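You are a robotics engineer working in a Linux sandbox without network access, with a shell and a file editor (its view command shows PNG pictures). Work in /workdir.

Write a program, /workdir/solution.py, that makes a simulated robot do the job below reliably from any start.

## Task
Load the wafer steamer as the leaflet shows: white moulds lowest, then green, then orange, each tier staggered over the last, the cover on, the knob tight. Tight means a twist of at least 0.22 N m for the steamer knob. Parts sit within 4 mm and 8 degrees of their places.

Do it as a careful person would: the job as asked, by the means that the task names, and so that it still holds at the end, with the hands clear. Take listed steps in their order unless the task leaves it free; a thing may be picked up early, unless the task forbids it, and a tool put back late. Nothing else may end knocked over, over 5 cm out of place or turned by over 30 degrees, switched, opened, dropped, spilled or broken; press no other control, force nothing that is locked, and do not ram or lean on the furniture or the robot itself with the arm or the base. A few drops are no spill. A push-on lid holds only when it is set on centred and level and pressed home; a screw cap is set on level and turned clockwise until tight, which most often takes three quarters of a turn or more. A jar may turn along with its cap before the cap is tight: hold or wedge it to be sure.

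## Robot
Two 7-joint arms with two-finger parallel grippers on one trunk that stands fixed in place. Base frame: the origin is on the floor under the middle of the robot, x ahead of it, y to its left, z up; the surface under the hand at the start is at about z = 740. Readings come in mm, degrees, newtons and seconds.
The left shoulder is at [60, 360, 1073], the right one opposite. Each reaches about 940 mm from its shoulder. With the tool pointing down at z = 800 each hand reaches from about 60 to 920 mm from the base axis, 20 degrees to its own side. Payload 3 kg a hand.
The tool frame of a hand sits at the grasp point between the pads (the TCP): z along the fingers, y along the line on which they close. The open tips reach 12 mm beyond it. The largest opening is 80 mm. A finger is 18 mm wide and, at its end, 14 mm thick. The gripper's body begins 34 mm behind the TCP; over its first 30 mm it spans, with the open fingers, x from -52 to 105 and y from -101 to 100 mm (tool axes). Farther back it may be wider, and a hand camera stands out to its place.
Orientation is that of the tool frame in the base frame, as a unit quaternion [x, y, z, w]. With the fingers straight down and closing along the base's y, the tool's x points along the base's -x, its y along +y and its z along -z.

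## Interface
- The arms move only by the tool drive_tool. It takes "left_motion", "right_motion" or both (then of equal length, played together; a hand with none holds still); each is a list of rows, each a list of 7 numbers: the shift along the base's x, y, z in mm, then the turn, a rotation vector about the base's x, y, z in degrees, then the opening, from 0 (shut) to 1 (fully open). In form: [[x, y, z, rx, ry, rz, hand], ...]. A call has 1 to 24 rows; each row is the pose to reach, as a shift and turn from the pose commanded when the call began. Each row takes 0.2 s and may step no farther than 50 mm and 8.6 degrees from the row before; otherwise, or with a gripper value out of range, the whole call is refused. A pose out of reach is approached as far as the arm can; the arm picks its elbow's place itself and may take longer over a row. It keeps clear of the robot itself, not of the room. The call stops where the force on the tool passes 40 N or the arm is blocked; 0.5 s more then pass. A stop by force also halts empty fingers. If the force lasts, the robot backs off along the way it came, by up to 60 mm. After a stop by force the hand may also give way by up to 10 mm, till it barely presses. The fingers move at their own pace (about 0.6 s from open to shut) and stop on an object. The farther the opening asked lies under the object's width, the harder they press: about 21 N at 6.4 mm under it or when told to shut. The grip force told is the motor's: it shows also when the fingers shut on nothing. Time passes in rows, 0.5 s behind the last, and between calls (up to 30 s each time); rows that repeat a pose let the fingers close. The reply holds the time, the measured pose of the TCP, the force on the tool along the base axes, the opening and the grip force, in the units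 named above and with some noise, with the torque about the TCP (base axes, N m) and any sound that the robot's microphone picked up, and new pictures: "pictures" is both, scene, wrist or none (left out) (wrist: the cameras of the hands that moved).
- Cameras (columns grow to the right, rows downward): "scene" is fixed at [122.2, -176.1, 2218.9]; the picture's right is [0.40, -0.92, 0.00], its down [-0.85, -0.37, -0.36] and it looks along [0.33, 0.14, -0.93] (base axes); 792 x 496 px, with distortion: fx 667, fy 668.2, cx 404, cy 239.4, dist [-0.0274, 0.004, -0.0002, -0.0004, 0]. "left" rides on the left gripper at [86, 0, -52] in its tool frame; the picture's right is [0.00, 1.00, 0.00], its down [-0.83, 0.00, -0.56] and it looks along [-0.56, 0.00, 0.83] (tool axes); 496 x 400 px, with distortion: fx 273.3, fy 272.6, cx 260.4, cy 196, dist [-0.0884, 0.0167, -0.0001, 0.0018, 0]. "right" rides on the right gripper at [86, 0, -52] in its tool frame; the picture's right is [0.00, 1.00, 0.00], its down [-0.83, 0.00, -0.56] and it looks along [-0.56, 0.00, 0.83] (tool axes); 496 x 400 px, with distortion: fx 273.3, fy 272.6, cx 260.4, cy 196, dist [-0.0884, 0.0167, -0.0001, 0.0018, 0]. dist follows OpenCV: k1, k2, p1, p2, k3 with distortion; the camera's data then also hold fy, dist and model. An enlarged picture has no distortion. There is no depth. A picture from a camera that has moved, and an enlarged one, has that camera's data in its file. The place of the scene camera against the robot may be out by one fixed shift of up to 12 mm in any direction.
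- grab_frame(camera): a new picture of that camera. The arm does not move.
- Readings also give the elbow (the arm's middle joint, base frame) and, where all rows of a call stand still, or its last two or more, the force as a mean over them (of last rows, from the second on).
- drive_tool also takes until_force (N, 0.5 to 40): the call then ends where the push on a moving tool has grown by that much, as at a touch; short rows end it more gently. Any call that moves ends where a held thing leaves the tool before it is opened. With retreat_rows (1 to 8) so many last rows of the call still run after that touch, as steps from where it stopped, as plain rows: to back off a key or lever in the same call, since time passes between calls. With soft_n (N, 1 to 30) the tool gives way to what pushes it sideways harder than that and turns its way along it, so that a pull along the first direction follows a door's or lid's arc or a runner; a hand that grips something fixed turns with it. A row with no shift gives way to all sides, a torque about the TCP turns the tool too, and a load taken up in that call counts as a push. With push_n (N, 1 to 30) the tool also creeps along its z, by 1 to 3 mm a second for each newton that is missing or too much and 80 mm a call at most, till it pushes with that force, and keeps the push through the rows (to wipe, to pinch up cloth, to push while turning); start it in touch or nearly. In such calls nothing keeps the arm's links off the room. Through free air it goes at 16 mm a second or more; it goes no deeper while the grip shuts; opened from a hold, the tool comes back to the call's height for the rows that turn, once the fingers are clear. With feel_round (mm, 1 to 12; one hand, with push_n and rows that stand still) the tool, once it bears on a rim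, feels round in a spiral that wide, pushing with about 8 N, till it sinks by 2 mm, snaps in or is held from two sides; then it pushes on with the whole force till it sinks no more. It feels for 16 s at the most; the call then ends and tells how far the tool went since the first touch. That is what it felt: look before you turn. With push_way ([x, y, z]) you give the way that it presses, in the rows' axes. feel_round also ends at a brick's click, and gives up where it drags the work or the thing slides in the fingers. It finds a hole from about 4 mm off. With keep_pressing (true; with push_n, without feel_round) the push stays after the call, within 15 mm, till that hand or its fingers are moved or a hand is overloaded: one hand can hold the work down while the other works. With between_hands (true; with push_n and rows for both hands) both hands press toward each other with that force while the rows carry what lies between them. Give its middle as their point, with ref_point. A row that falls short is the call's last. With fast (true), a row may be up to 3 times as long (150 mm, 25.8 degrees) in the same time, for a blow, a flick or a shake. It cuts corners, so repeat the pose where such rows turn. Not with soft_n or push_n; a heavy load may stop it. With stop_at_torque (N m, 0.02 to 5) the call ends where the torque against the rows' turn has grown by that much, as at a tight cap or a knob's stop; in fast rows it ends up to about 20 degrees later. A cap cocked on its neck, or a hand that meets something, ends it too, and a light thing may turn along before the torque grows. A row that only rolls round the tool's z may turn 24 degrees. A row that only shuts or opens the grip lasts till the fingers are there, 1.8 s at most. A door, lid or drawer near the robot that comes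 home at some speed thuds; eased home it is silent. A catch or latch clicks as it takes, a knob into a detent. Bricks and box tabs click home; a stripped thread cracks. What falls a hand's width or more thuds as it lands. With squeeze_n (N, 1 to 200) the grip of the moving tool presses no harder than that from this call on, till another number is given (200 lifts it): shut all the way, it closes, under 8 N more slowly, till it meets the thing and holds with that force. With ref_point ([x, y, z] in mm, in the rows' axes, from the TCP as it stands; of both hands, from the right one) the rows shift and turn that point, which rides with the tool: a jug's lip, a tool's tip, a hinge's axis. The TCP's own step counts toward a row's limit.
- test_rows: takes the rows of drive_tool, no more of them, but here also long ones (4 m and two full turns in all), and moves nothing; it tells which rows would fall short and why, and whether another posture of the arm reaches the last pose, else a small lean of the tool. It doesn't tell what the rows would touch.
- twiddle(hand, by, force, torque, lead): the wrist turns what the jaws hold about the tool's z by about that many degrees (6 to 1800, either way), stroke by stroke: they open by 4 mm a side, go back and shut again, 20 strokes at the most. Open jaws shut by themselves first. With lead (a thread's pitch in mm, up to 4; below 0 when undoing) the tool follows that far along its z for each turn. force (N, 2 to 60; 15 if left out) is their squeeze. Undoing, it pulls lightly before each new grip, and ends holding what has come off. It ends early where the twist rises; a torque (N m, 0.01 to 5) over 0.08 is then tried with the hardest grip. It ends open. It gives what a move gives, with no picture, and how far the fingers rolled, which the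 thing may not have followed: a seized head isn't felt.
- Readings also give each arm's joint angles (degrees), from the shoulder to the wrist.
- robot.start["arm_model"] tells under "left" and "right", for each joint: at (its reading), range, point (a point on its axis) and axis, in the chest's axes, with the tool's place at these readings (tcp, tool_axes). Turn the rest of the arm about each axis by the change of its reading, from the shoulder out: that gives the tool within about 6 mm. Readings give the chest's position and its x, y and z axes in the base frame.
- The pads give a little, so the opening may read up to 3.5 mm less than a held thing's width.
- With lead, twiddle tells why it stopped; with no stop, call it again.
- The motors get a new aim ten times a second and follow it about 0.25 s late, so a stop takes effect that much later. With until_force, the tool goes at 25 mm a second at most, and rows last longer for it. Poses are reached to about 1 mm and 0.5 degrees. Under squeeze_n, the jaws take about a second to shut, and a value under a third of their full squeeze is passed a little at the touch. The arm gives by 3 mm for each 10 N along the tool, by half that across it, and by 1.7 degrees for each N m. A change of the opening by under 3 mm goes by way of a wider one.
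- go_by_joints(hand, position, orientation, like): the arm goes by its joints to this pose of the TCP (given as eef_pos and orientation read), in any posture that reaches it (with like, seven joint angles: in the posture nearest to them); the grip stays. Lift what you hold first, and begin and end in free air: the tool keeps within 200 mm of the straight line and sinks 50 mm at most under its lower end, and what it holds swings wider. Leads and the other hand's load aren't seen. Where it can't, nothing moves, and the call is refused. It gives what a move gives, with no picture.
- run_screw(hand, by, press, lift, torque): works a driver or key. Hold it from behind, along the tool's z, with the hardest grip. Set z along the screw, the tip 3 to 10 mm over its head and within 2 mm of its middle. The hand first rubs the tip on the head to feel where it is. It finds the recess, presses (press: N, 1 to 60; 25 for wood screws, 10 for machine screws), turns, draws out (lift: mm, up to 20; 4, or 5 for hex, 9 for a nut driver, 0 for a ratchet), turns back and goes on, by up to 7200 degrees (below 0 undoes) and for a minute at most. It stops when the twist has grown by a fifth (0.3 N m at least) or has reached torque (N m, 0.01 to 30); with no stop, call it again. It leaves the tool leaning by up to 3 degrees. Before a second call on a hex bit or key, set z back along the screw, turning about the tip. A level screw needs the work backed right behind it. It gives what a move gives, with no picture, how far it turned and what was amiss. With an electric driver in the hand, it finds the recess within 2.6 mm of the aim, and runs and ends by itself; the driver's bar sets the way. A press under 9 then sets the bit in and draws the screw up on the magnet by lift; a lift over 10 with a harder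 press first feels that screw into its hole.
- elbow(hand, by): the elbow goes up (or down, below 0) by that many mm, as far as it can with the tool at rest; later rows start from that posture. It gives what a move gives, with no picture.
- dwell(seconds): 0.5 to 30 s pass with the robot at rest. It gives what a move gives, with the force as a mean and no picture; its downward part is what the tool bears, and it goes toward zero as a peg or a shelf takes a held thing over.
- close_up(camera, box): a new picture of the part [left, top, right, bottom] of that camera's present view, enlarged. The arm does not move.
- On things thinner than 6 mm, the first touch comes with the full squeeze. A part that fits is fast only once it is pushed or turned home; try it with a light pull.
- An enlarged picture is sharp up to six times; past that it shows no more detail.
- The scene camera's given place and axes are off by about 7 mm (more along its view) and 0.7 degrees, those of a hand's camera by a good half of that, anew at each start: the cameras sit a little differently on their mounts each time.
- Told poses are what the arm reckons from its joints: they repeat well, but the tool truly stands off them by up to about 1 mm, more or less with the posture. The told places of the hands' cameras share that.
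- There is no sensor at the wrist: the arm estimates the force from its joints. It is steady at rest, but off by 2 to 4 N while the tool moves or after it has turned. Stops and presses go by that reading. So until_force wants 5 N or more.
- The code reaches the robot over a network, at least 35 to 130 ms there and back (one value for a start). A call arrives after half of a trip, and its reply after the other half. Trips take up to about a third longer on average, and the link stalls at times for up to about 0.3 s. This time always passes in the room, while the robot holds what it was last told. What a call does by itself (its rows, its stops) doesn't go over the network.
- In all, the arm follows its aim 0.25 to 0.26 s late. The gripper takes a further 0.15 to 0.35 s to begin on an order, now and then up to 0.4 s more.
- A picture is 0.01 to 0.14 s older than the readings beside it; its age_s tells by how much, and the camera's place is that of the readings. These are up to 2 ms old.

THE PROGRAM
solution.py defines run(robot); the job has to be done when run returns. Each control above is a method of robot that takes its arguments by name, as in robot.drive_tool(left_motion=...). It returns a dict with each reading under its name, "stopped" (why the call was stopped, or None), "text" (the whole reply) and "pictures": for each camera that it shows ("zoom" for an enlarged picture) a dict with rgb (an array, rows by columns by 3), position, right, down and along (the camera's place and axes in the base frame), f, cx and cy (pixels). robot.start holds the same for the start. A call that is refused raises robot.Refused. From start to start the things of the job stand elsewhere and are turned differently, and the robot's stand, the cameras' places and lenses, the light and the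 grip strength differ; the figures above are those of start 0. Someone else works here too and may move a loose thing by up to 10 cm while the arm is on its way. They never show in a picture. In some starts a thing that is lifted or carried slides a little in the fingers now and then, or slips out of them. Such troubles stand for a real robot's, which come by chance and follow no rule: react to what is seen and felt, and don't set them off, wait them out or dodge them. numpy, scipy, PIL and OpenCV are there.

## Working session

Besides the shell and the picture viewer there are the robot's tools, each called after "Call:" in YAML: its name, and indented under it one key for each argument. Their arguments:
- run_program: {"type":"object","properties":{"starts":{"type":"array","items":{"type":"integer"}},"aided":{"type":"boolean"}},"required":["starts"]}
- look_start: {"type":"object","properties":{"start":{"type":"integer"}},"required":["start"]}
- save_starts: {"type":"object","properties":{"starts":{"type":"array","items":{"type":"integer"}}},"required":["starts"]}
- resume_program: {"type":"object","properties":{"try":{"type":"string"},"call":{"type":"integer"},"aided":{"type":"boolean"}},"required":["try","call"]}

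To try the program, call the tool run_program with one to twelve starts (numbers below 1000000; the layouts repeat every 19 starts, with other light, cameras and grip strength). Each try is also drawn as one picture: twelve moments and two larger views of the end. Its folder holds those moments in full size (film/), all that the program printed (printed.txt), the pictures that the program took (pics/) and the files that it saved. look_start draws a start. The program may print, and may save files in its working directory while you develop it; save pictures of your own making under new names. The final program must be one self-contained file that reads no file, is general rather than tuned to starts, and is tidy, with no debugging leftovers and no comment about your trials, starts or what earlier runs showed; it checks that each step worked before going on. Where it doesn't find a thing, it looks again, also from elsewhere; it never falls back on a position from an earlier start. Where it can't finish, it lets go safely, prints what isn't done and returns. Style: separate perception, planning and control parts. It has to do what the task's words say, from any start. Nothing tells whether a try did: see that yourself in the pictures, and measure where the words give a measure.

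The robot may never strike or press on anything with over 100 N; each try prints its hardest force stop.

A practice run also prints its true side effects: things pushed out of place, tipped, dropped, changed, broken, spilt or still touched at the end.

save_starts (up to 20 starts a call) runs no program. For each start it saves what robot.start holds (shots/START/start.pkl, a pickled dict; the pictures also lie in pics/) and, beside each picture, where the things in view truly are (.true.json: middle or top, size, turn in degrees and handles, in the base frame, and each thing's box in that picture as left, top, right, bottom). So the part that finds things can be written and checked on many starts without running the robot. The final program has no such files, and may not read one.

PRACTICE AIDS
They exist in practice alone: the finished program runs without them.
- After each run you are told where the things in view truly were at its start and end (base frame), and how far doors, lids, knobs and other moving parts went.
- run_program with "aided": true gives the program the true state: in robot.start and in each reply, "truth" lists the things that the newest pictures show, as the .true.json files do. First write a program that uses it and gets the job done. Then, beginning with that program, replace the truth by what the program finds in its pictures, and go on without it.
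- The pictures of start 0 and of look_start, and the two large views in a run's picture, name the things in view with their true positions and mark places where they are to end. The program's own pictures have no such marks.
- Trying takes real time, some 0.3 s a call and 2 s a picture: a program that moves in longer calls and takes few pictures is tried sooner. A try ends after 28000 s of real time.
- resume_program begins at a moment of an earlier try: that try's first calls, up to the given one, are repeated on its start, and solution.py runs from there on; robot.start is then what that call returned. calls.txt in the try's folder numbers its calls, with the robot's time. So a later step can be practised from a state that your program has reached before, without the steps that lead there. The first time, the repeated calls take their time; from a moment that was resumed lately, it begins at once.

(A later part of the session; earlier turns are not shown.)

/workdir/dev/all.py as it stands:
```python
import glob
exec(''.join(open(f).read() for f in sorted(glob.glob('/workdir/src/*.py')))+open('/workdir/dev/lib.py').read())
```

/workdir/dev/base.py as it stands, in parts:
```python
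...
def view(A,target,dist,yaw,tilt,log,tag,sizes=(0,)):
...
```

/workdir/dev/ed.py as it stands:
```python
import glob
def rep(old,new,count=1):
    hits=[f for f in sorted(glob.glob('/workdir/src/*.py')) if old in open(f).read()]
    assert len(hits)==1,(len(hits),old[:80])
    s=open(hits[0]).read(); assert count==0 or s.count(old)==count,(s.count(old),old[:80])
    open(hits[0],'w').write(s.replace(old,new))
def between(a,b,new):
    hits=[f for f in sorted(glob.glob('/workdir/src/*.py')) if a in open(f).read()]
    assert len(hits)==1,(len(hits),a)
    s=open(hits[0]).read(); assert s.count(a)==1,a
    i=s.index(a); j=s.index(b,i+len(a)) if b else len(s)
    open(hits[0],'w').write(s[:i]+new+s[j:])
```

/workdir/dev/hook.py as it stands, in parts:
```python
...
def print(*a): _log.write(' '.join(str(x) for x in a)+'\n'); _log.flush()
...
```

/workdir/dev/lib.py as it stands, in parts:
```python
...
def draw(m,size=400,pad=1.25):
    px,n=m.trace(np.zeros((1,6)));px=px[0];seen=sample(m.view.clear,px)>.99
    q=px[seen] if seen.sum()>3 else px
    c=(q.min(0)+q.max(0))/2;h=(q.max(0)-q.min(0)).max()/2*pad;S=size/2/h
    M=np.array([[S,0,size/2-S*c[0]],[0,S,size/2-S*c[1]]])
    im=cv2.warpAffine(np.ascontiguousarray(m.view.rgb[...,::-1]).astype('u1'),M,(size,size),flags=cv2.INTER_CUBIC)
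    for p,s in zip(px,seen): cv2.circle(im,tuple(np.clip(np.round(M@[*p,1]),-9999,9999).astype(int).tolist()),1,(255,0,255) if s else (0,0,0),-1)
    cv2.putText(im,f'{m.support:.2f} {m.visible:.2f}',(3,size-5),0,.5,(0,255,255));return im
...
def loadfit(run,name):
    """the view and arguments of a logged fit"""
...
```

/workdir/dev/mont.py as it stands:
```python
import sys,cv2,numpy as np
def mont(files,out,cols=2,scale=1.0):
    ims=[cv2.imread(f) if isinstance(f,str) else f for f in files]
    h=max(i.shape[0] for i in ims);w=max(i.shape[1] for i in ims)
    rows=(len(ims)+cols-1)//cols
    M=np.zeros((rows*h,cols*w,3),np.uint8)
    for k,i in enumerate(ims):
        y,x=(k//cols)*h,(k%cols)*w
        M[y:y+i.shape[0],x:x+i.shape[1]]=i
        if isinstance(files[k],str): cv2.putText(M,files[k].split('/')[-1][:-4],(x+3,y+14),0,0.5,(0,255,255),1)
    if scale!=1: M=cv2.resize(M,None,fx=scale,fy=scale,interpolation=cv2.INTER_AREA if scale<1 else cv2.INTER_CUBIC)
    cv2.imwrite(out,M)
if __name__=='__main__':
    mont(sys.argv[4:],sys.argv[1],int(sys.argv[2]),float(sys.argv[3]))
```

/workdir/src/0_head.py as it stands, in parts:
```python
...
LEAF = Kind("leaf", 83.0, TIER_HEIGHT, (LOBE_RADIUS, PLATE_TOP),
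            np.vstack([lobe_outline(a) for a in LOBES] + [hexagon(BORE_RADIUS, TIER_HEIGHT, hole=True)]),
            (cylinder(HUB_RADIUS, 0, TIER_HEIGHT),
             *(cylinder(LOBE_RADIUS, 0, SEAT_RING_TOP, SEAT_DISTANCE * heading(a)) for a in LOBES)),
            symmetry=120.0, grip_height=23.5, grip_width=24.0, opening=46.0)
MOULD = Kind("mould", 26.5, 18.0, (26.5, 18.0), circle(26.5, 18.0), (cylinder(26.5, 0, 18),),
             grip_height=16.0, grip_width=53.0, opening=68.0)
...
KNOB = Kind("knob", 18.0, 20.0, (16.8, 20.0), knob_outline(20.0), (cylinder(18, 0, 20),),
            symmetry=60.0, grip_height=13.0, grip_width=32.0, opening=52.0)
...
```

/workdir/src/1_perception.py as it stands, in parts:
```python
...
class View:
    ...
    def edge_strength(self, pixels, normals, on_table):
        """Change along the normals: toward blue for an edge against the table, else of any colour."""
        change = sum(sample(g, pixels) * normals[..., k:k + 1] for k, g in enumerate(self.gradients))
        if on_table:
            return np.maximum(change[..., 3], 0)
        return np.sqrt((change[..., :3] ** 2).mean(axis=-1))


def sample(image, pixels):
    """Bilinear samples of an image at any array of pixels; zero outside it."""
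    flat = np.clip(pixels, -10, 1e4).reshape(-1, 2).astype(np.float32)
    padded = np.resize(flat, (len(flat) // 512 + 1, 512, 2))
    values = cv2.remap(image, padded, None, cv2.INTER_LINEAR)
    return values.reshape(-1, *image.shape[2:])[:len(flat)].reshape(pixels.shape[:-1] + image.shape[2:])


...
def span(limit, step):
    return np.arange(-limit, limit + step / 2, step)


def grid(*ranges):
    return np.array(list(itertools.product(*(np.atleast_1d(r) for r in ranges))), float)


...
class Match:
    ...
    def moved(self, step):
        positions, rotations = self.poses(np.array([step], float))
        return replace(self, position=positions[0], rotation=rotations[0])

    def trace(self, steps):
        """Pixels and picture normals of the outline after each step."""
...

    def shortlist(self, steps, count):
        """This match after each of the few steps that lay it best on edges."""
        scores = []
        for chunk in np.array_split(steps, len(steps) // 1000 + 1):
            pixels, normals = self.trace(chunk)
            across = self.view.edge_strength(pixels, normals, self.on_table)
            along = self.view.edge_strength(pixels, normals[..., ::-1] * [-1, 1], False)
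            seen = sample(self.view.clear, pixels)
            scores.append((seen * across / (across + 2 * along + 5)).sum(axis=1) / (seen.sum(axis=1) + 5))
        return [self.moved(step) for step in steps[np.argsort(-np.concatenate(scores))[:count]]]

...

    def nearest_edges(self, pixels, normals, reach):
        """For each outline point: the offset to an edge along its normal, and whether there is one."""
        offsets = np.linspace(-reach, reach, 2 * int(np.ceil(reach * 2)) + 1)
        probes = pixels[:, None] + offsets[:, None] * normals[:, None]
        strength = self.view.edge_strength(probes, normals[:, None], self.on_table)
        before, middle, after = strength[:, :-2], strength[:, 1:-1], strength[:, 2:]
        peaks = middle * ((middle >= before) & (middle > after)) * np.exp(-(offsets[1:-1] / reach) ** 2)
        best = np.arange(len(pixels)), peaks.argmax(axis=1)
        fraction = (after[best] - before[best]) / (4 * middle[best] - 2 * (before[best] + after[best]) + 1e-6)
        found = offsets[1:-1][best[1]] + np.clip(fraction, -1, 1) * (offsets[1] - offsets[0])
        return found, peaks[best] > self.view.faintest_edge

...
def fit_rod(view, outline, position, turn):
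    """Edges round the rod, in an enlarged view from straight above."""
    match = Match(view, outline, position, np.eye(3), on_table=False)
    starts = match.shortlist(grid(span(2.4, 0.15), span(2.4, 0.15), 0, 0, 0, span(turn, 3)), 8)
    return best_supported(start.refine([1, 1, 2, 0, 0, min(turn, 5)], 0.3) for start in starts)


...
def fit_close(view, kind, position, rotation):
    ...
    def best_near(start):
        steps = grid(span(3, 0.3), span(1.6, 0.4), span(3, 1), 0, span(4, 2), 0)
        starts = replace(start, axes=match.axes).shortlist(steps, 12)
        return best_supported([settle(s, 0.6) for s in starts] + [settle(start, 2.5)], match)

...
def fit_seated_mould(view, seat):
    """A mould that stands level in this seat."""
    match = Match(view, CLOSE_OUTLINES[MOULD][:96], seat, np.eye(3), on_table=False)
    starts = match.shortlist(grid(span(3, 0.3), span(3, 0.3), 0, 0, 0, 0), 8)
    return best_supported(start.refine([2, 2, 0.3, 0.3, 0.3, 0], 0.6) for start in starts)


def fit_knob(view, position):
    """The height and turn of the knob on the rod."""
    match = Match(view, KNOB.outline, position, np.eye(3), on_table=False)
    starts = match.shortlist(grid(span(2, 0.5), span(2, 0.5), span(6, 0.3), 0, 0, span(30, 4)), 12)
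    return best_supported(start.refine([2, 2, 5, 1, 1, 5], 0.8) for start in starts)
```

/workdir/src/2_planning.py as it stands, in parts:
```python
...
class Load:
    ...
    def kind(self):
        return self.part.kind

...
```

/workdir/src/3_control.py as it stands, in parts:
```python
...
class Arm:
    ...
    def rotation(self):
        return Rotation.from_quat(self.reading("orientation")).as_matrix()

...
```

```bash
cd /workdir && cat dev/slips.py; python3 dev/slips.py | cut -c1-220; grep -h HOLD runs/019_*/log.txt | awk '{$1="";print}' | python3 -c "
import sys,re
for l in sys.stdin:
    v=[float(x) for x in re.findall(r'-?\d+\.?\d*',l)]
    if abs(v[0])>1.5 or abs(v[1])>1.5 or abs(v[3]-v[4])>3 or abs(v[6])>1.5: print(l.strip())
"
```

```text
import re,glob,sys,numpy as np
n=0
for f in sorted(glob.glob('/workdir/runs/*/log.txt')):
    t0=None
    for l in open(f):
        m=re.match(r'  #(\d+) ([\d.]+) (\w) (\[.*?\]) F.* w([\d.]+)/([\d.]+)',l)
        if not m: continue
        t=float(m[2]);p=np.array(eval(m[4]));w=float(m[5]);g=float(m[6])
        if t0 is None and w>15 and g>8: t0,p0,w0,side,d,last,tl=t,p,w,m[3],0,p,t; n+=1; continue
        if t0 is None or m[3]!=side: continue
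        d+=np.linalg.norm(p-last);last=p
        if 'left the tool' in l or w<w0-8:
            if f.split('/')[3]>=(sys.argv[1:] or [''])[0]: print(f.split('/')[3],'#'+m[1],'w',w0,f'after {tl-t0:.1f}-{t-t0:.1f}s {d:.0f}mm height {p[2]-p0[2]:.0f}',re.findall(r'row \d+',l))
            t0=None
        elif g<3: t0=None
        tl=t
print(n,'grips')
010_start0 #25 w 51.4 after 0.0-2.5s 54mm height 54 ['row 6']
010_start0 #103 w 51.1 after 0.0-1.8s 54mm height 54 []
011_start0 #69 w 24.1 after 1.8-5.8s 228mm height 55 ['row 9']
018_start1 #127 w 51.5 after 2.7-5.4s 159mm height 51 ['row 8']
018_start2 #107 w 51.0 after 0.0-2.1s 44mm height 44 ['row 6']
018_start2 #179 w 50.9 after 2.6-7.0s 266mm height 67 ['row 11']
019_start1 #186 w 51.2 after 2.6-6.0s 254mm height 162 ['row 11']
133 grips
leaf [ -2.39 -0.08 -29.46] tilt 44.1 (tool 44.1, yaw -116) roll -0.2
leaf [ -2.2 0.61 -28.91] tilt 44.1 (tool 44.1, yaw -116) roll -0.2
leaf [ -2.4 0.56 -28.74] tilt 44.0 (tool 44.1, yaw -110) roll -0.3
mould [ -1.61 0.34 -18.98] tilt 7.8 (tool 9.9, yaw -160) roll -0.0
leaf [ -2.25 0.06 -29.16] tilt 44.0 (tool 44.0, yaw -120) roll 0.0
leaf [ -2.29 0.63 -29.02] tilt 44.0 (tool 44.0, yaw -120) roll -0.1
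leaf [ -2.83 0.36 -29.02] tilt 43.9 (tool 44.0, yaw -138) roll -0.0
mould [ -1.64 1.17 -19.39] tilt 10.4 (tool 10.3, yaw -40) roll -0.2
mould [ -1.87 1.36 -19.05] tilt 10.3 (tool 10.6, yaw -40) roll -0.2
leaf [ -2.04 -0.12 -29.36] tilt 44.1 (tool 44.1, yaw -15) roll -0.1
leaf [ -2.29 -0.32 -28.94] tilt 44.1 (tool 44.1, yaw -15) roll -0.1
leaf [ -2.45 -0.45 -28.74] tilt 44.1 (tool 43.9, yaw 30) roll -0.1
mould [ -1.65 0.54 -20.59] tilt 20.0 (tool 19.9, yaw -10) roll 0.3
leaf [ -2.35 -0.11 -28.91] tilt 44.0 (tool 44.0, yaw -95) roll 0.1
leaf [ -2.98 -0.69 -28.38] tilt 44.1 (tool 44.0, yaw -95) roll 0.1
leaf [ -2.9 -0.58 -28.25] tilt 44.2 (tool 44.1, yaw -80) roll 0.1
mould [ -1.6 -0.42 -20.01] tilt 10.0 (tool 9.9, yaw -40) roll -0.0
mould [ -1.75 1.49 -17.15] tilt 10.8 (tool 10.2, yaw 150) roll 0.3
mould [ -1.99 0.76 -19.1 ] tilt 10.0 (tool 9.9, yaw 90) roll -0.1
leaf [ -2.14 -0.31 -29.12] tilt 44.1 (tool 44.1, yaw -82) roll 0.1
leaf [ -2.06 -0.76 -28.15] tilt 44.1 (tool 44.0, yaw -82) roll 0.1
leaf [ -2.87 1.29 -27.86] tilt 44.0 (tool 44.1, yaw 150) roll -0.1
leaf [ -2.39 0.02 -29.58] tilt 44.1 (tool 44.1, yaw 104) roll 0.1
leaf [ -2.41 -0.52 -29.23] tilt 44.1 (tool 44.0, yaw 104) roll 0.0
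leaf [ -1.9 0.01 -29.18] tilt 44.1 (tool 44.0, yaw 102) roll 0.1
mould [ -2.37 -0.38 -19.77] tilt 10.2 (tool 10.2, yaw 180) roll -0.1
leaf [ -2.19 -0.05 -29.18] tilt 43.8 (tool 43.8, yaw -97) roll 0.2
leaf [ -2.34 0.48 -28.94] tilt 43.9 (tool 43.9, yaw -97) roll 0.1
leaf [ -2.46 0.93 -28.88] tilt 43.9 (tool 43.9, yaw -120) roll 0.3
mould [ 1.51 0.26 -21.01] tilt -20.3 (tool -20.3, yaw 60) roll 0.3
leaf [ -2.06 -0.25 -29.28] tilt 44.3 (tool 44.3, yaw -115) roll 0.0
leaf [ -2.16 0.84 -29.41] tilt 44.2 (tool 44.2, yaw -115) roll 0.0
leaf [ -1.94 0.39 -29.22] tilt 44.3 (tool 44.0, yaw -100) roll 0.0
cover [ -1.53 0.29 -25.48] tilt 30.0 (tool 30.0, yaw -170) roll -0.2
cover [ -2.2 0.37 -24.23] tilt 30.6 (tool 30.0, yaw -170) roll -0.4
cover [ -2.02 0.97 -24.4 ] tilt 30.6 (tool 30.4, yaw -140) roll 0.1
leaf [ -2.43 -0.2 -29.68] tilt 44.0 (tool 44.0, yaw -112) roll -0.0
leaf [ -1.9 0.19 -28.69] tilt 43.9 (tool 44.0, yaw -112) roll -0.0
leaf [ -1.86 -0.02 -28.49] tilt 44.0 (tool 43.9, yaw -90) roll 0.0
mould [ -2.41 -0.72 -19.38] tilt 10.0 (tool 9.9, yaw 20) roll -0.2
mould [ -2.58 0.26 -19.29] tilt 10.0 (tool 10.1, yaw 80) roll -0.2
leaf [ -2.22 0.44 -29.28] tilt 43.9 (tool 43.9, yaw 15) roll -0.0
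leaf [ -2.31 -0.71 -28.35] tilt 44.1 (tool 44.0, yaw 15) roll -0.2
leaf [ -2.68 -0.66 -28.25] tilt 44.0 (tool 44.3, yaw 40) roll -0.2
leaf [ -1.59 0.13 -29.28] tilt 44.0 (tool 44.0, yaw -59) roll 0.1
leaf [ -1.73 -0.38 -28.32] tilt 43.8 (tool 44.0, yaw -59) roll 0.0
leaf [ -2.04 -0.06 -28.23] tilt 44.0 (tool 44.1, yaw -90) roll 0.1
cover [ -1.75 0.11 -22.43] tilt 1.0 (tool 0.1, yaw 130) roll -0.3
knob [ -1.65 -0.32 -17.15] tilt 14.3 (tool 15.2, yaw -56) roll -0.1
leaf [ -2.2 0.23 -29.2 ] tilt 44.0 (tool 44.0, yaw -70) roll -0.1
leaf [ -1.68 0.18 -30.36] tilt 45.6 (tool 44.0, yaw -70) roll -2.1
leaf [ -3.6 -0.84 -28.62] tilt 44.1 (tool 45.7, yaw -95) roll 0.0
leaf [ -2.13 0.27 -29.1 ] tilt 44.1 (tool 44.1, yaw -107) roll -0.2
leaf [ -2.63 -0.45 -29.19] tilt 44.0 (tool 44.0, yaw -107) roll -0.3
leaf [ -2.42 -0.46 -28.71] tilt 44.0 (tool 44.1, yaw -120) roll -0.2
mould [ -1.57 0.27 -20.75] tilt 20.0 (tool 20.0, yaw 40) roll 0.0
mould [ -1.86 0.21 -20.75] tilt 20.0 (tool 19.9, yaw 50) roll 0.0
mould [ -1.66 -0.44 -20.58] tilt 20.1 (tool 20.0, yaw -110) roll 0.1
leaf [ -2.19 0.24 -29.4 ] tilt 44.3 (tool 44.3, yaw -67) roll -0.2
leaf [ -2.35 -0.83 -28.91] tilt 44.3 (tool 44.3, yaw -67) roll -0.2
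leaf [ -2.87 -0.65 -28.66] tilt 44.4 (tool 44.4, yaw -31) roll -0.2
leaf [ -2.43 -0.35 -29.05] tilt 44.0 (tool 44.0, yaw -91) roll 0.2
leaf [ -2.14 0.19 -28.62] tilt 44.1 (tool 44.2, yaw -91) roll 0.1
leaf [ -2.57 0.16 -28.54] tilt 44.1 (tool 44.1, yaw -120) roll 0.2
mould [ -2.14 -0.76 -18.98] tilt 10.2 (tool 9.8, yaw 190) roll 0.0
leaf [ -2.08 -0.61 -29.75] tilt 44.0 (tool 44.0, yaw -67) roll 0.2
leaf [ -2.51 0.29 -28.97] tilt 44.1 (tool 44.0, yaw -67) roll 0.2
leaf [ -3.02 -0.25 -29.01] tilt 44.1 (tool 44.2, yaw -110) roll 0.3
mould [ -1.79 1.27 -19.98] tilt 20.4 (tool 20.2, yaw -40) roll 0.1
mould [ -1.67 1.16 -20.12] tilt 20.3 (tool 20.4, yaw -40) roll 0.1
leaf [ -1.77 0.11 -29.25] tilt 43.9 (tool 43.9, yaw -102) roll 0.0
leaf [ -2.18 -0.03 -28.68] tilt 43.9 (tool 43.8, yaw -102) roll 0.1
leaf [ -1.97 -0. -28.36] tilt 44.0 (tool 43.9, yaw -90) roll 0.1
```

```bash
cd /workdir && for k in fit_close fit_seated fit_level fit_rod fit_knob; do echo $k; grep -H $k runs/019_*/log.txt | awk '{split($1,a,"/"); print $(NF-2), substr(a[2],10) ":" $3}' | sort | head -14 | tr '\n' ' '; echo; done; grep -c feel_round runs/019_*/log.txt; grep -H "stopped in" runs/019_*/log.txt | grep -v stop_at | awk '{print $1,$2,$5,$6}' | cut -c10- | head -40
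```

```text
fit_close
0.59 5:26 0.65 2:40 0.68 2:35 0.70 6:91 0.71 5:90 0.72 1:95 0.72 5:89 0.72 6:90 0.74 6:38 0.75 1:94 0.75 2:37 0.75 4:87 0.77 3:67 0.77 6:36 
fit_seated
0.44 5:33 0.47 2:38 0.47 2:43 0.48 4:41 0.48 5:43 0.49 4:31 0.51 1:35 0.72 6:39 0.73 3:35 0.73 3:42 0.76 6:34 0.78 1:40 0.83 4:36 0.85 5:38 
fit_level
0.04 6:19 0.21 3:48 0.26 2:44 0.33 4:42 0.33 6:45 0.36 1:46 0.39 5:44 0.50 5:65 0.51 1:70 0.51 4:63 0.59 2:44 0.59 3:69 0.59 6:66 0.62 4:42 
fit_rod
0.75 1:98 0.76 4:91 0.83 5:93 0.86 6:94 0.92 5:66 0.94 3:97 0.94 4:64 0.97 1:71 0.97 3:20 0.97 3:24 0.97 3:49 0.97 3:70 0.97 5:45 0.97 6:67 
fit_knob
0.17 6:111 0.19 6:107 0.21 6:105 0.21 6:109 0.21 6:113 0.41 6:103 0.75 3:103 0.75 3:108 0.78 3:110 0.79 3:104 0.79 3:107 0.82 4:96 0.89 3:102 0.89 3:109 
runs/019_start1/log.txt:0
runs/019_start2/log.txt:0
runs/019_start3/log.txt:0
runs/019_start4/log.txt:0
runs/019_start5/log.txt:0
runs/019_start6/log.txt:0
start1/log.txt: #54 [540.4,-301.0,761.7] F[-0.3,-0.5,-0.3]
start1/log.txt: #186 [534.9,-56.4,919.9] F[-0.8,-1.3,-0.3]
start1/log.txt: #222 [604.9,-110.1,813.3] F[1.2,1.3,3.3]
start1/log.txt: #318 [586.8,-60.9,871.0] F[0.9,-1.1,0.0]
start1/log.txt: #339 [586.7,-61.8,893.2] F[1.1,-2.4,0.1]
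start2/log.txt: #53 [521.3,480.9,757.6] F[-1.3,-0.9,0.4]
start2/log.txt: #71 [605.6,146.7,786.2] F[-2.7,1.4,0.3]
start2/log.txt: #107 [578.1,194.2,781.7] F[0.9,-3.0,0.8]
start2/log.txt: #147 [602.3,151.5,818.9] F[-1.3,0.1,1.0]
start3/log.txt: #53 [560.0,159.2,757.0] F[0.0,-0.4,-0.3]
start3/log.txt: #115 [541.6,-0.1,760.6] F[-1.7,-1.1,-0.6]
start3/log.txt: #347 [761.9,149.4,892.5] F[-0.6,0.4,-1.3]
start4/log.txt: #59 [667.3,100.8,786.0] F[4.2,1.4,0.3]
start4/log.txt: #133 [668.9,104.7,817.3] F[-2.0,-3.0,2.2]
start4/log.txt: #284 [666.4,103.5,872.2] F[0.2,0.7,1.6]
start4/log.txt: #306 [665.9,103.6,894.6] F[-0.6,1.4,0.2]
start5/log.txt: #53 [402.1,199.1,757.1] F[-0.6,-0.6,1.9]
start5/log.txt: #71 [553.6,87.3,786.3] F[-0.6,0.4,1.0]
start5/log.txt: #146 [552.4,87.3,818.3] F[-1.9,0.2,0.0]
start5/log.txt: #181 [509.8,64.9,813.3] F[-1.1,1.3,2.7]
start5/log.txt: #221 [556.0,88.8,850.3] F[-0.7,0.2,-0.5]
start5/log.txt: #238 [512.2,116.5,844.4] F[0.3,-0.8,1.1]
start5/log.txt: #318 [553.0,89.1,894.4] F[0.5,0.5,0.2]
start6/log.txt: #54 [779.1,460.1,766.2] F[-0.6,2.3,0.6]
start6/log.txt: #72 [650.4,102.6,786.4] F[1.7,0.9,1.4]
start6/log.txt: #149 [651.4,102.1,818.9] F[0.6,0.1,0.5]
start6/log.txt: #307 [652.0,104.7,870.8] F[1.0,1.0,1.5]
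start6/log.txt: #328 [652.1,104.9,893.3] F[-0.6,-0.4,1.1]
```

```bash
cd /workdir && r=runs/019_start; python3 dev/mont.py /tmp/m.png 4 1 ${r}5/fits/033_seated*.jpg ${r}2/fits/038_seated*.jpg ${r}4/fits/041_seated*.jpg ${r}1/fits/035_seated*.jpg ${r}3/fits/048_level.jpg ${r}3/fits/048_level+.jpg ${r}5/fits/065_level.jpg ${r}1/fits/070_level.jpg ${r}5/fits/026_close.jpg ${r}2/fits/040_close.jpg ${r}6/fits/091_close.jpg ${r}1/fits/098_rod.jpg
```

```text
(no output)
```

View /tmp/m.png

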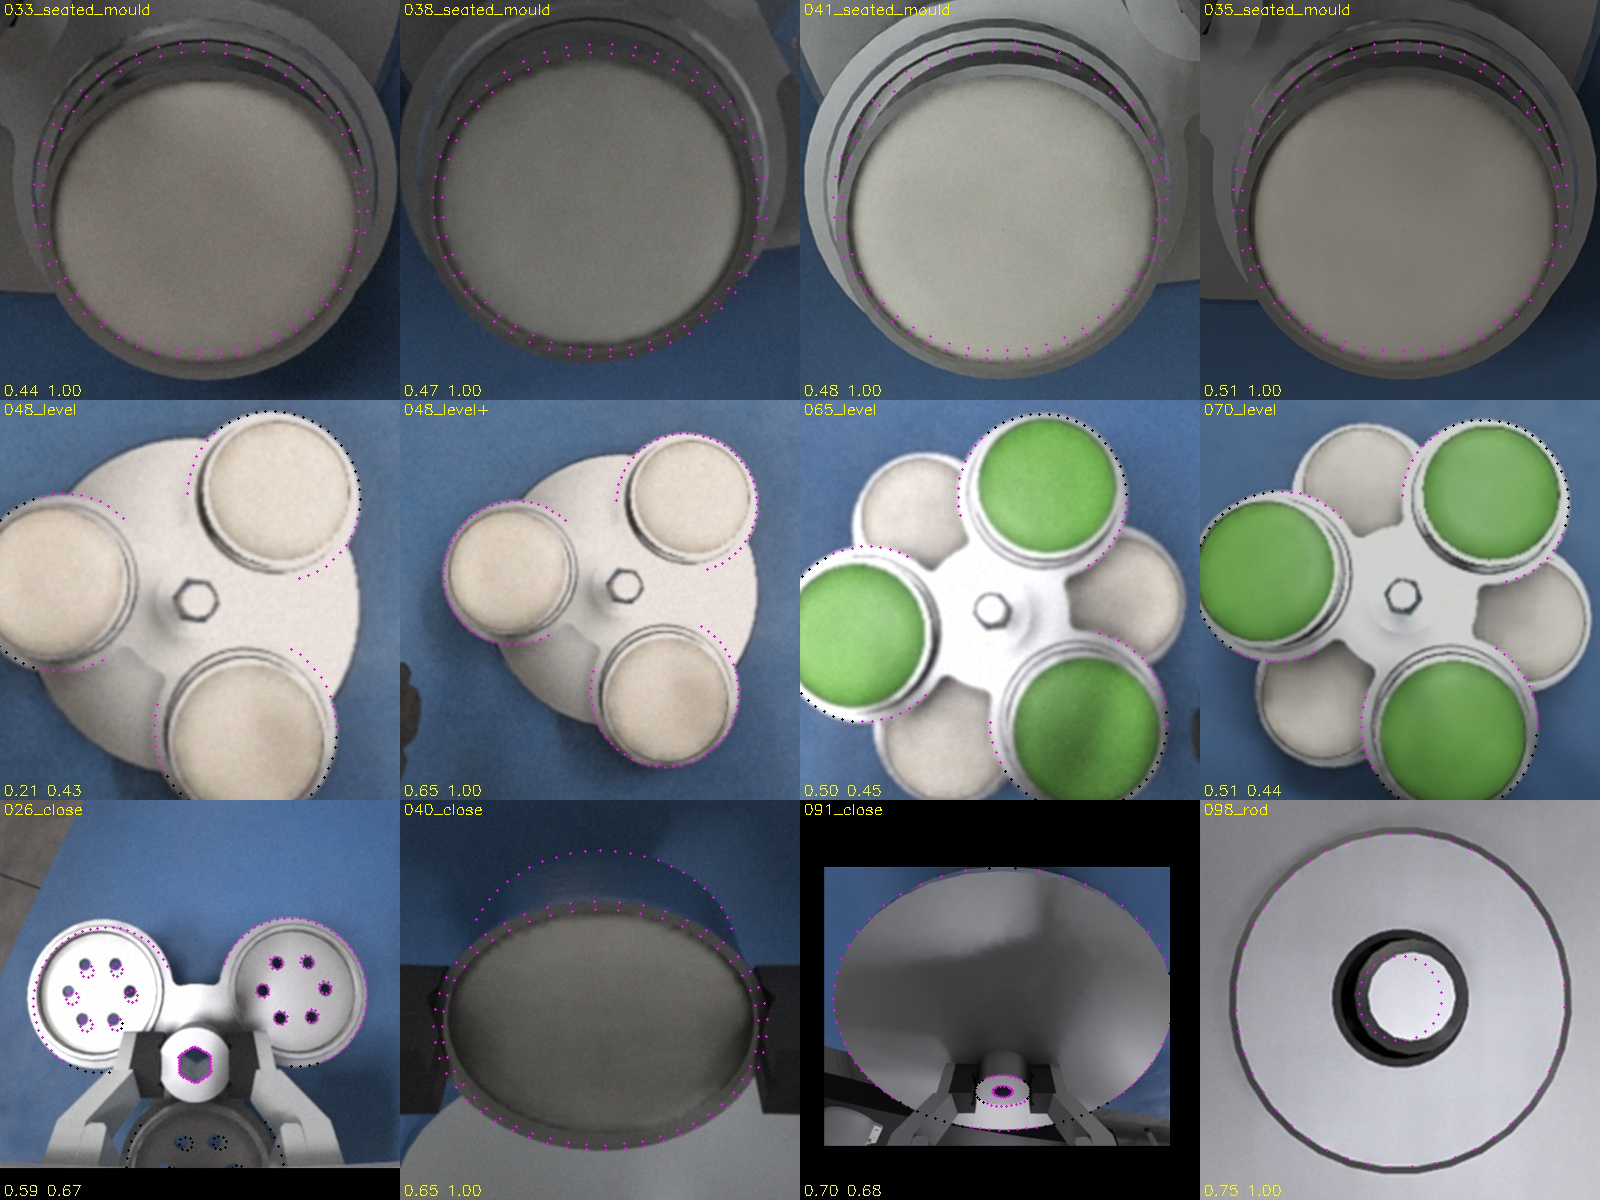

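```bash
cd /workdir && cp -r src src_v019 && python3 - <<'E'
import pickle
t=pickle.load(open('runs/019_start5/fits/033.truth','rb'))
print(type(t), t if not isinstance(t,list) else t[:3])
E
ls runs/019_start5/fits | sed 's/^[0-9]*_//' | grep pkl | sort | uniq -c
```

```text
<class 'list'> [{'name': 'steamer foot', 'centre': [553.0, 90.0, 810.0], 'size': [136.0, 136.0, 140.0], 'yaw': -2.0, 'tilt': 0, 'foot_top_z': [740.0, 880.0]}, {'name': 'steamer leaf', 'centre': [543.0, 96.0, 774.0], 'size': [153.0, 141.0, 32.0], 'yaw': -122.0, 'tilt': 1, 'foot_top_z': [757.0, 791.0]}, {'name': 'white sago mould', 'centre': [372.0, -49.0, 749.0], 'size': [53.0, 53.0, 18.0], 'yaw': -89.0, 'tilt': 0, 'foot_top_z': [740.0, 758.0]}]
     29 close.pkl
     10 knob.pkl
      2 level+.pkl
     19 level.pkl
      6 rod.pkl
      9 seated_mould.pkl
     15 standing.pkl
```

```bash
cd /workdir && python3 - <<'E'
import sys; sys.path.insert(0,'dev')
from ed import *
between('    def shortlist(self, steps, count):','    def nearest_edges(','''    def scores(self, steps):
        """How well the outline lies on edges after each step."""
        scores = []
        for chunk in np.array_split(steps, len(steps) // 1000 + 1):
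            pixels, normals = self.trace(chunk)
            across = self.view.edge_strength(pixels, normals, self.on_table)
            along = self.view.edge_strength(pixels, normals[..., ::-1] * [-1, 1], False)
            seen = sample(self.view.clear, pixels)
            scores.append((seen * across / (across + 2 * along + 5)).sum(axis=1) / (seen.sum(axis=1) + 5))
        return np.concatenate(scores)

    def shortlist(self, count, *ranges):
        """This match at the highest few peaks of the score, among all steps in these six ranges."""
        steps = grid(*ranges)
        scores = self.scores(steps).reshape([np.size(r) for r in ranges])
        peaks = np.flatnonzero(scores == ndimage.maximum_filter(scores, 3))
        return [self.moved(steps[k]) for k in peaks[np.argsort(-scores.ravel()[peaks])[:count]]]

    def search(self, *ranges):
        return self.shortlist(1, *ranges)[0]

''')
rep('match.shortlist(grid(span(2.4, 0.15), span(2.4, 0.15), 0, 0, 0, span(turn, 3)), 8)','match.shortlist(6, span(2.4, 0.15), span(2.4, 0.15), 0, 0, 0, span(turn, 3))')
rep('''        steps = grid(span(3, 0.3), span(1.6, 0.4), span(3, 1), 0, span(4, 2), 0)
        starts = replace(start, axes=match.axes).shortlist(steps, 12)
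''','''        starts = replace(start, axes=match.axes).shortlist(12, span(3, 0.3), span(1.6, 0.4), span(3, 1),
                                                           0, span(4, 2), 0)
''')
rep('match.shortlist(grid(span(3, 0.3), span(3, 0.3), 0, 0, 0, 0), 8)','match.shortlist(8, span(3, 0.3), span(3, 0.3), 0, 0, 0, 0)')
rep('match.shortlist(grid(span(2, 0.5), span(2, 0.5), span(6, 0.3), 0, 0, span(30, 4)), 12)','match.shortlist(12, span(2, 0.5), span(2, 0.5), span(6, 0.3), 0, 0, span(30, 4))')
E
cat > dev/regress.py <<'E'
exec(open('/workdir/dev/all.py').read())
import re
def logged(run):
    d={}
    for l in open(f'/workdir/runs/{run}/log.txt'):
        m=re.match(r'  FIT (\d+) fit_(\w+) \[(.*?)\] yaw (\S+) lean \[(.*?)\] sup (\S+)',l)
        if m:
            k=f'{int(m[1]):03d}_{m[2]}'
            while k in d: k+='+'
            d[k]=(np.array(m[3].split(),float),float(m[4]),np.array(m[5].split(),float),float(m[6]))
    return d
def truth_near(run,n,m,kind):
    try: t=pickle.load(open(f'/workdir/runs/{run}/fits/{n}.truth','rb'))
    except Exception: return None
    c=m.position+m.rotation@[0,0,kind.height/2]
    t=[np.array(x['centre']) for x in t if kind.name in x['name']]
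    return min((c-x for x in t),key=np.linalg.norm) if t else None
def cases(what,runs='019'):
    for r in sorted(glob.glob(f'/workdir/runs/{runs}*')):
        r=os.path.basename(r)
        for k,old in logged(r).items():
            if k[4:].rstrip('+')==what: yield (r,k,old,*loadfit(r,k))
if __name__=='__main__' and len(sys.argv)>1:
    what=sys.argv[1]; rows=[]; t0=time.time()
    for r,k,old,v,a in cases(what,*sys.argv[2:3]):
        m=globals()['fit_'+what](v,*a); kind=a[0] if isinstance(a[0],Kind) else MOULD if 'mould' in what else KNOB
        e=truth_near(r,k[:3],m,kind) if kind is not LEAF and what not in('rod','level') else None
        rows.append((m.support,old[3]))
        if m.support<.72 or np.linalg.norm(m.position-old[0])>.5 or abs(m.support-old[3])>.08:
            print(r[4:],k,kind.name,f'sup {old[3]:.2f}->{m.support:.2f} moved',m.position-old[0],f'lean {m.lean:.1f} err',e)
            cv2.imwrite(f'/tmp/r_{r[9:]}_{k}.jpg',draw(m))
    print(len(rows),np.mean(rows,0),round((time.time()-t0)/len(rows),2),'s each')
E
for w in seated_mould close rod knob; do echo == $w; python3 dev/regress.py $w; done
```

```text
== seated_mould
start1 035_seated_mould mould sup 0.51->0.70 moved [ 2.74 -2.58 -0.02] lean 0.2 err [ 1.16 -0.61  0.16]
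start2 038_seated_mould mould sup 0.47->0.49 moved [1.84 2.72 0.11] lean 0.1 err [ 0.33  0.06 -0.33]
start2 043_seated_mould mould sup 0.47->0.47 moved [-0.  0.  0.] lean 0.1 err [ 0.14 -2.45 -0.41]
start4 031_seated_mould mould sup 0.49->0.79 moved [ 2.64 -2.39  0.4 ] lean 0.4 err [ 0.96  0.13 -1.45]
start4 041_seated_mould mould sup 0.48->0.85 moved [ 0.46 -3.38  0.7 ] lean 0.6 err [ 0.95 -0.2  -1.13]
start5 033_seated_mould mould sup 0.44->0.71 moved [ 3.94 -0.05 -0.05] lean 0.1 err [-0.75  0.23  0.07]
start5 043_seated_mould mould sup 0.48->0.70 moved [ 2.4  -3.17  0.21] lean 0.4 err [-0.42 -0.45 -0.65]
start6 039_seated_mould mould sup 0.72->0.72 moved [-0.  0.  0.] lean 0.3 err [ 0.05 -0.18 -0.25]
49 [0.88 0.86] 0.07 s each
== close
start1 095_close cover sup 0.72->0.72 moved [ 0. -0. -0.] lean 0.9 err [ 0.72 -0.39  1.63]
start2 035_close mould sup 0.68->0.68 moved [ 0.01 -0.02  0.01] lean 0.1 err [-0.32 -1.87  1.36]
start2 040_close mould sup 0.65->0.64 moved [0.01 0.   0.  ] lean 0.1 err [-0.72 -1.32  1.5 ]
start5 022_close knob sup 0.83->0.81 moved [-0.33  0.59  0.56] lean 1.4 err [-0.9   1.16  0.  ]
start5 026_close leaf sup 0.59->1.00 moved [-1.41  0.73  1.55] lean 0.1 err None
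start5 090_close cover sup 0.71->0.71 moved [-0.  0.  0.] lean 0.4 err [-0.66 -1.71  1.11]
start6 091_close cover sup 0.70->0.69 moved [-0.9  -0.35 -0.25] lean 0.4 err [0.03 0.99 0.96]
159 [0.9 0.9] 0.47 s each
== rod
34 [0.97 0.96] 0.24 s each
== knob
start6 103_knob knob sup 0.41->0.38 moved [ 0.46 -0.42 -0.43] lean 2.9 err [-3.08  0.68  1.04]
start6 105_knob knob sup 0.21->0.21 moved [-0. -0.  0.] lean 0.1 err [-0.59 -2.85 -2.38]
start6 107_knob knob sup 0.19->0.19 moved [0.86 1.3  1.14] lean 0.2 err [-1.68 -1.59 -0.67]
start6 109_knob knob sup 0.21->0.19 moved [1.49 0.84 0.38] lean 0.3 err [-1.17 -2.02 -1.36]
start6 111_knob knob sup 0.17->0.19 moved [ 0.64  0.01 -0.61] lean 0.4 err [-0.19 -2.73 -2.61]
start6 113_knob knob sup 0.21->0.21 moved [-0. -0.  0.] lean 0.8 err [-3.36 -1.8   0.99]
40 [0.82 0.81] 1.06 s each
```

```bash
cd /workdir && python3 dev/mont.py /tmp/m.png 4 1 /tmp/r_2_038_seated_mould.jpg /tmp/r_2_043_seated_mould.jpg /tmp/r_6_103_knob.jpg /tmp/r_6_105_knob.jpg
```

```text
(no output)
```

View /tmp/m.png

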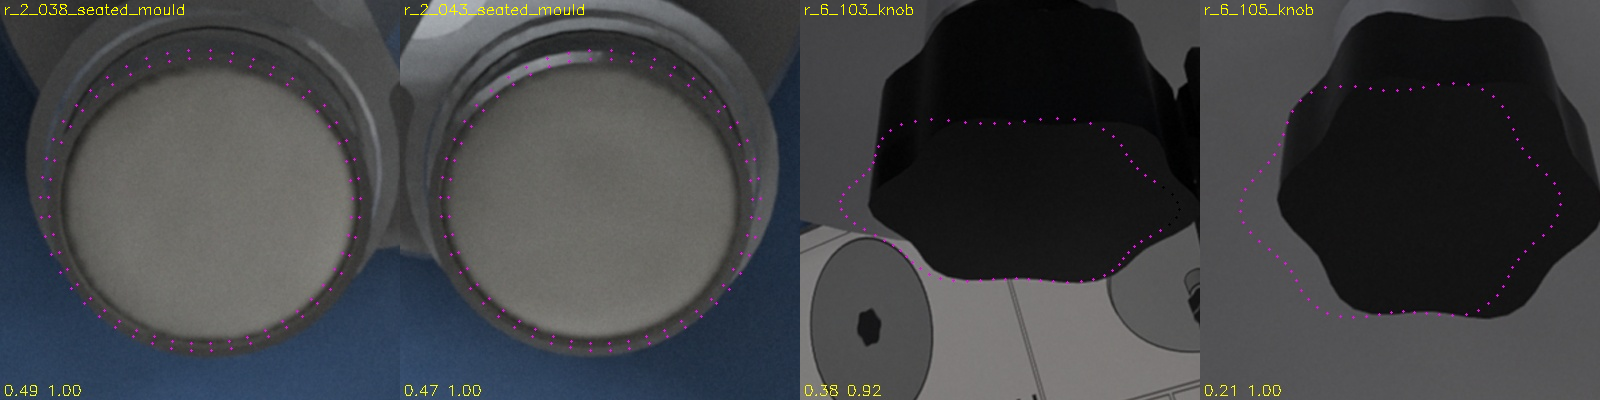

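```bash
cd /workdir && for f in 011_start0 018_start1 018_start2 019_start1; do echo == $f; grep -E "left the tool|fit_standing" runs/$f/log.txt | grep -B1 -A1 "left the tool" | sed 's/q\[[-0-9,]*\]//' | cut -c1-230; done
```

```text
== 011_start0
  #69 453.3 l [679.5,305.2,823.1] F[-0.4,-0.8,-0.8] Tz0.05 w0.0/14.4   ['stopped in row 9 (left hand): the held thing left the tool; the commanded pose is now the measured one']
== 018_start1
  FIT 42 fit_standing [ 436.47 -280.54  738.9 ] yaw 0.0 lean [0. 0.] sup 1.00 vis 1.00
  #127 277.1 l [515.6,-199.1,810.8] F[0.3,-0.1,-2.6] Tz0.07 w0.0/11.4   ['stopped in row 8 (left hand): the held thing left the tool; the commanded pose is now the measured one']
  FIT 45 fit_standing [ 467.34 -250.82  738.9 ] yaw 0.0 lean [0. 0.] sup 1.00 vis 1.00
== 018_start2
  FIT 39 fit_standing [ 678.92 -192.07  739.61] yaw 0.0 lean [0. 0.] sup 1.00 vis 1.00
  #107 237.7 r [678.3,-191.3,804.1] F[0.6,-0.5,-0.5] Tz-0.17 w0.0/21.5   ['stopped in row 6 (right hand): the held thing left the tool; the commanded pose is now the measured one']
  FIT 41 fit_standing [ 674.21 -193.9   739.61] yaw 0.0 lean [0. 0.] sup 1.00 vis 1.00
--
  FIT 56 fit_standing [ 672.55 -191.95  739.61] yaw 0.0 lean [0. 0.] sup 1.00 vis 1.00
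  #179 384.4 r [618.9,22.7,826.8] F[-1.4,-0.8,3.1] Tz-0.13 w0.0/22.6   ['stopped in row 11 (right hand): the held thing left the tool; the commanded pose is now the measured one']
== 019_start1
  FIT 57 fit_standing [ 427.35 -192.08  739.14] yaw 0.0 lean [0. 0.] sup 1.00 vis 1.00
  #186 401.3 l [534.9,-56.4,919.9] F[-0.8,-1.3,-0.3] Tz-0.06 w0.0/11.9   ['stopped in row 11 (left hand): the held thing left the tool; the commanded pose is now the measured one']
  FIT 60 fit_standing [461.18 -58.89 739.14] yaw 0.0 lean [0. 0.] sup 1.00 vis 1.00
```

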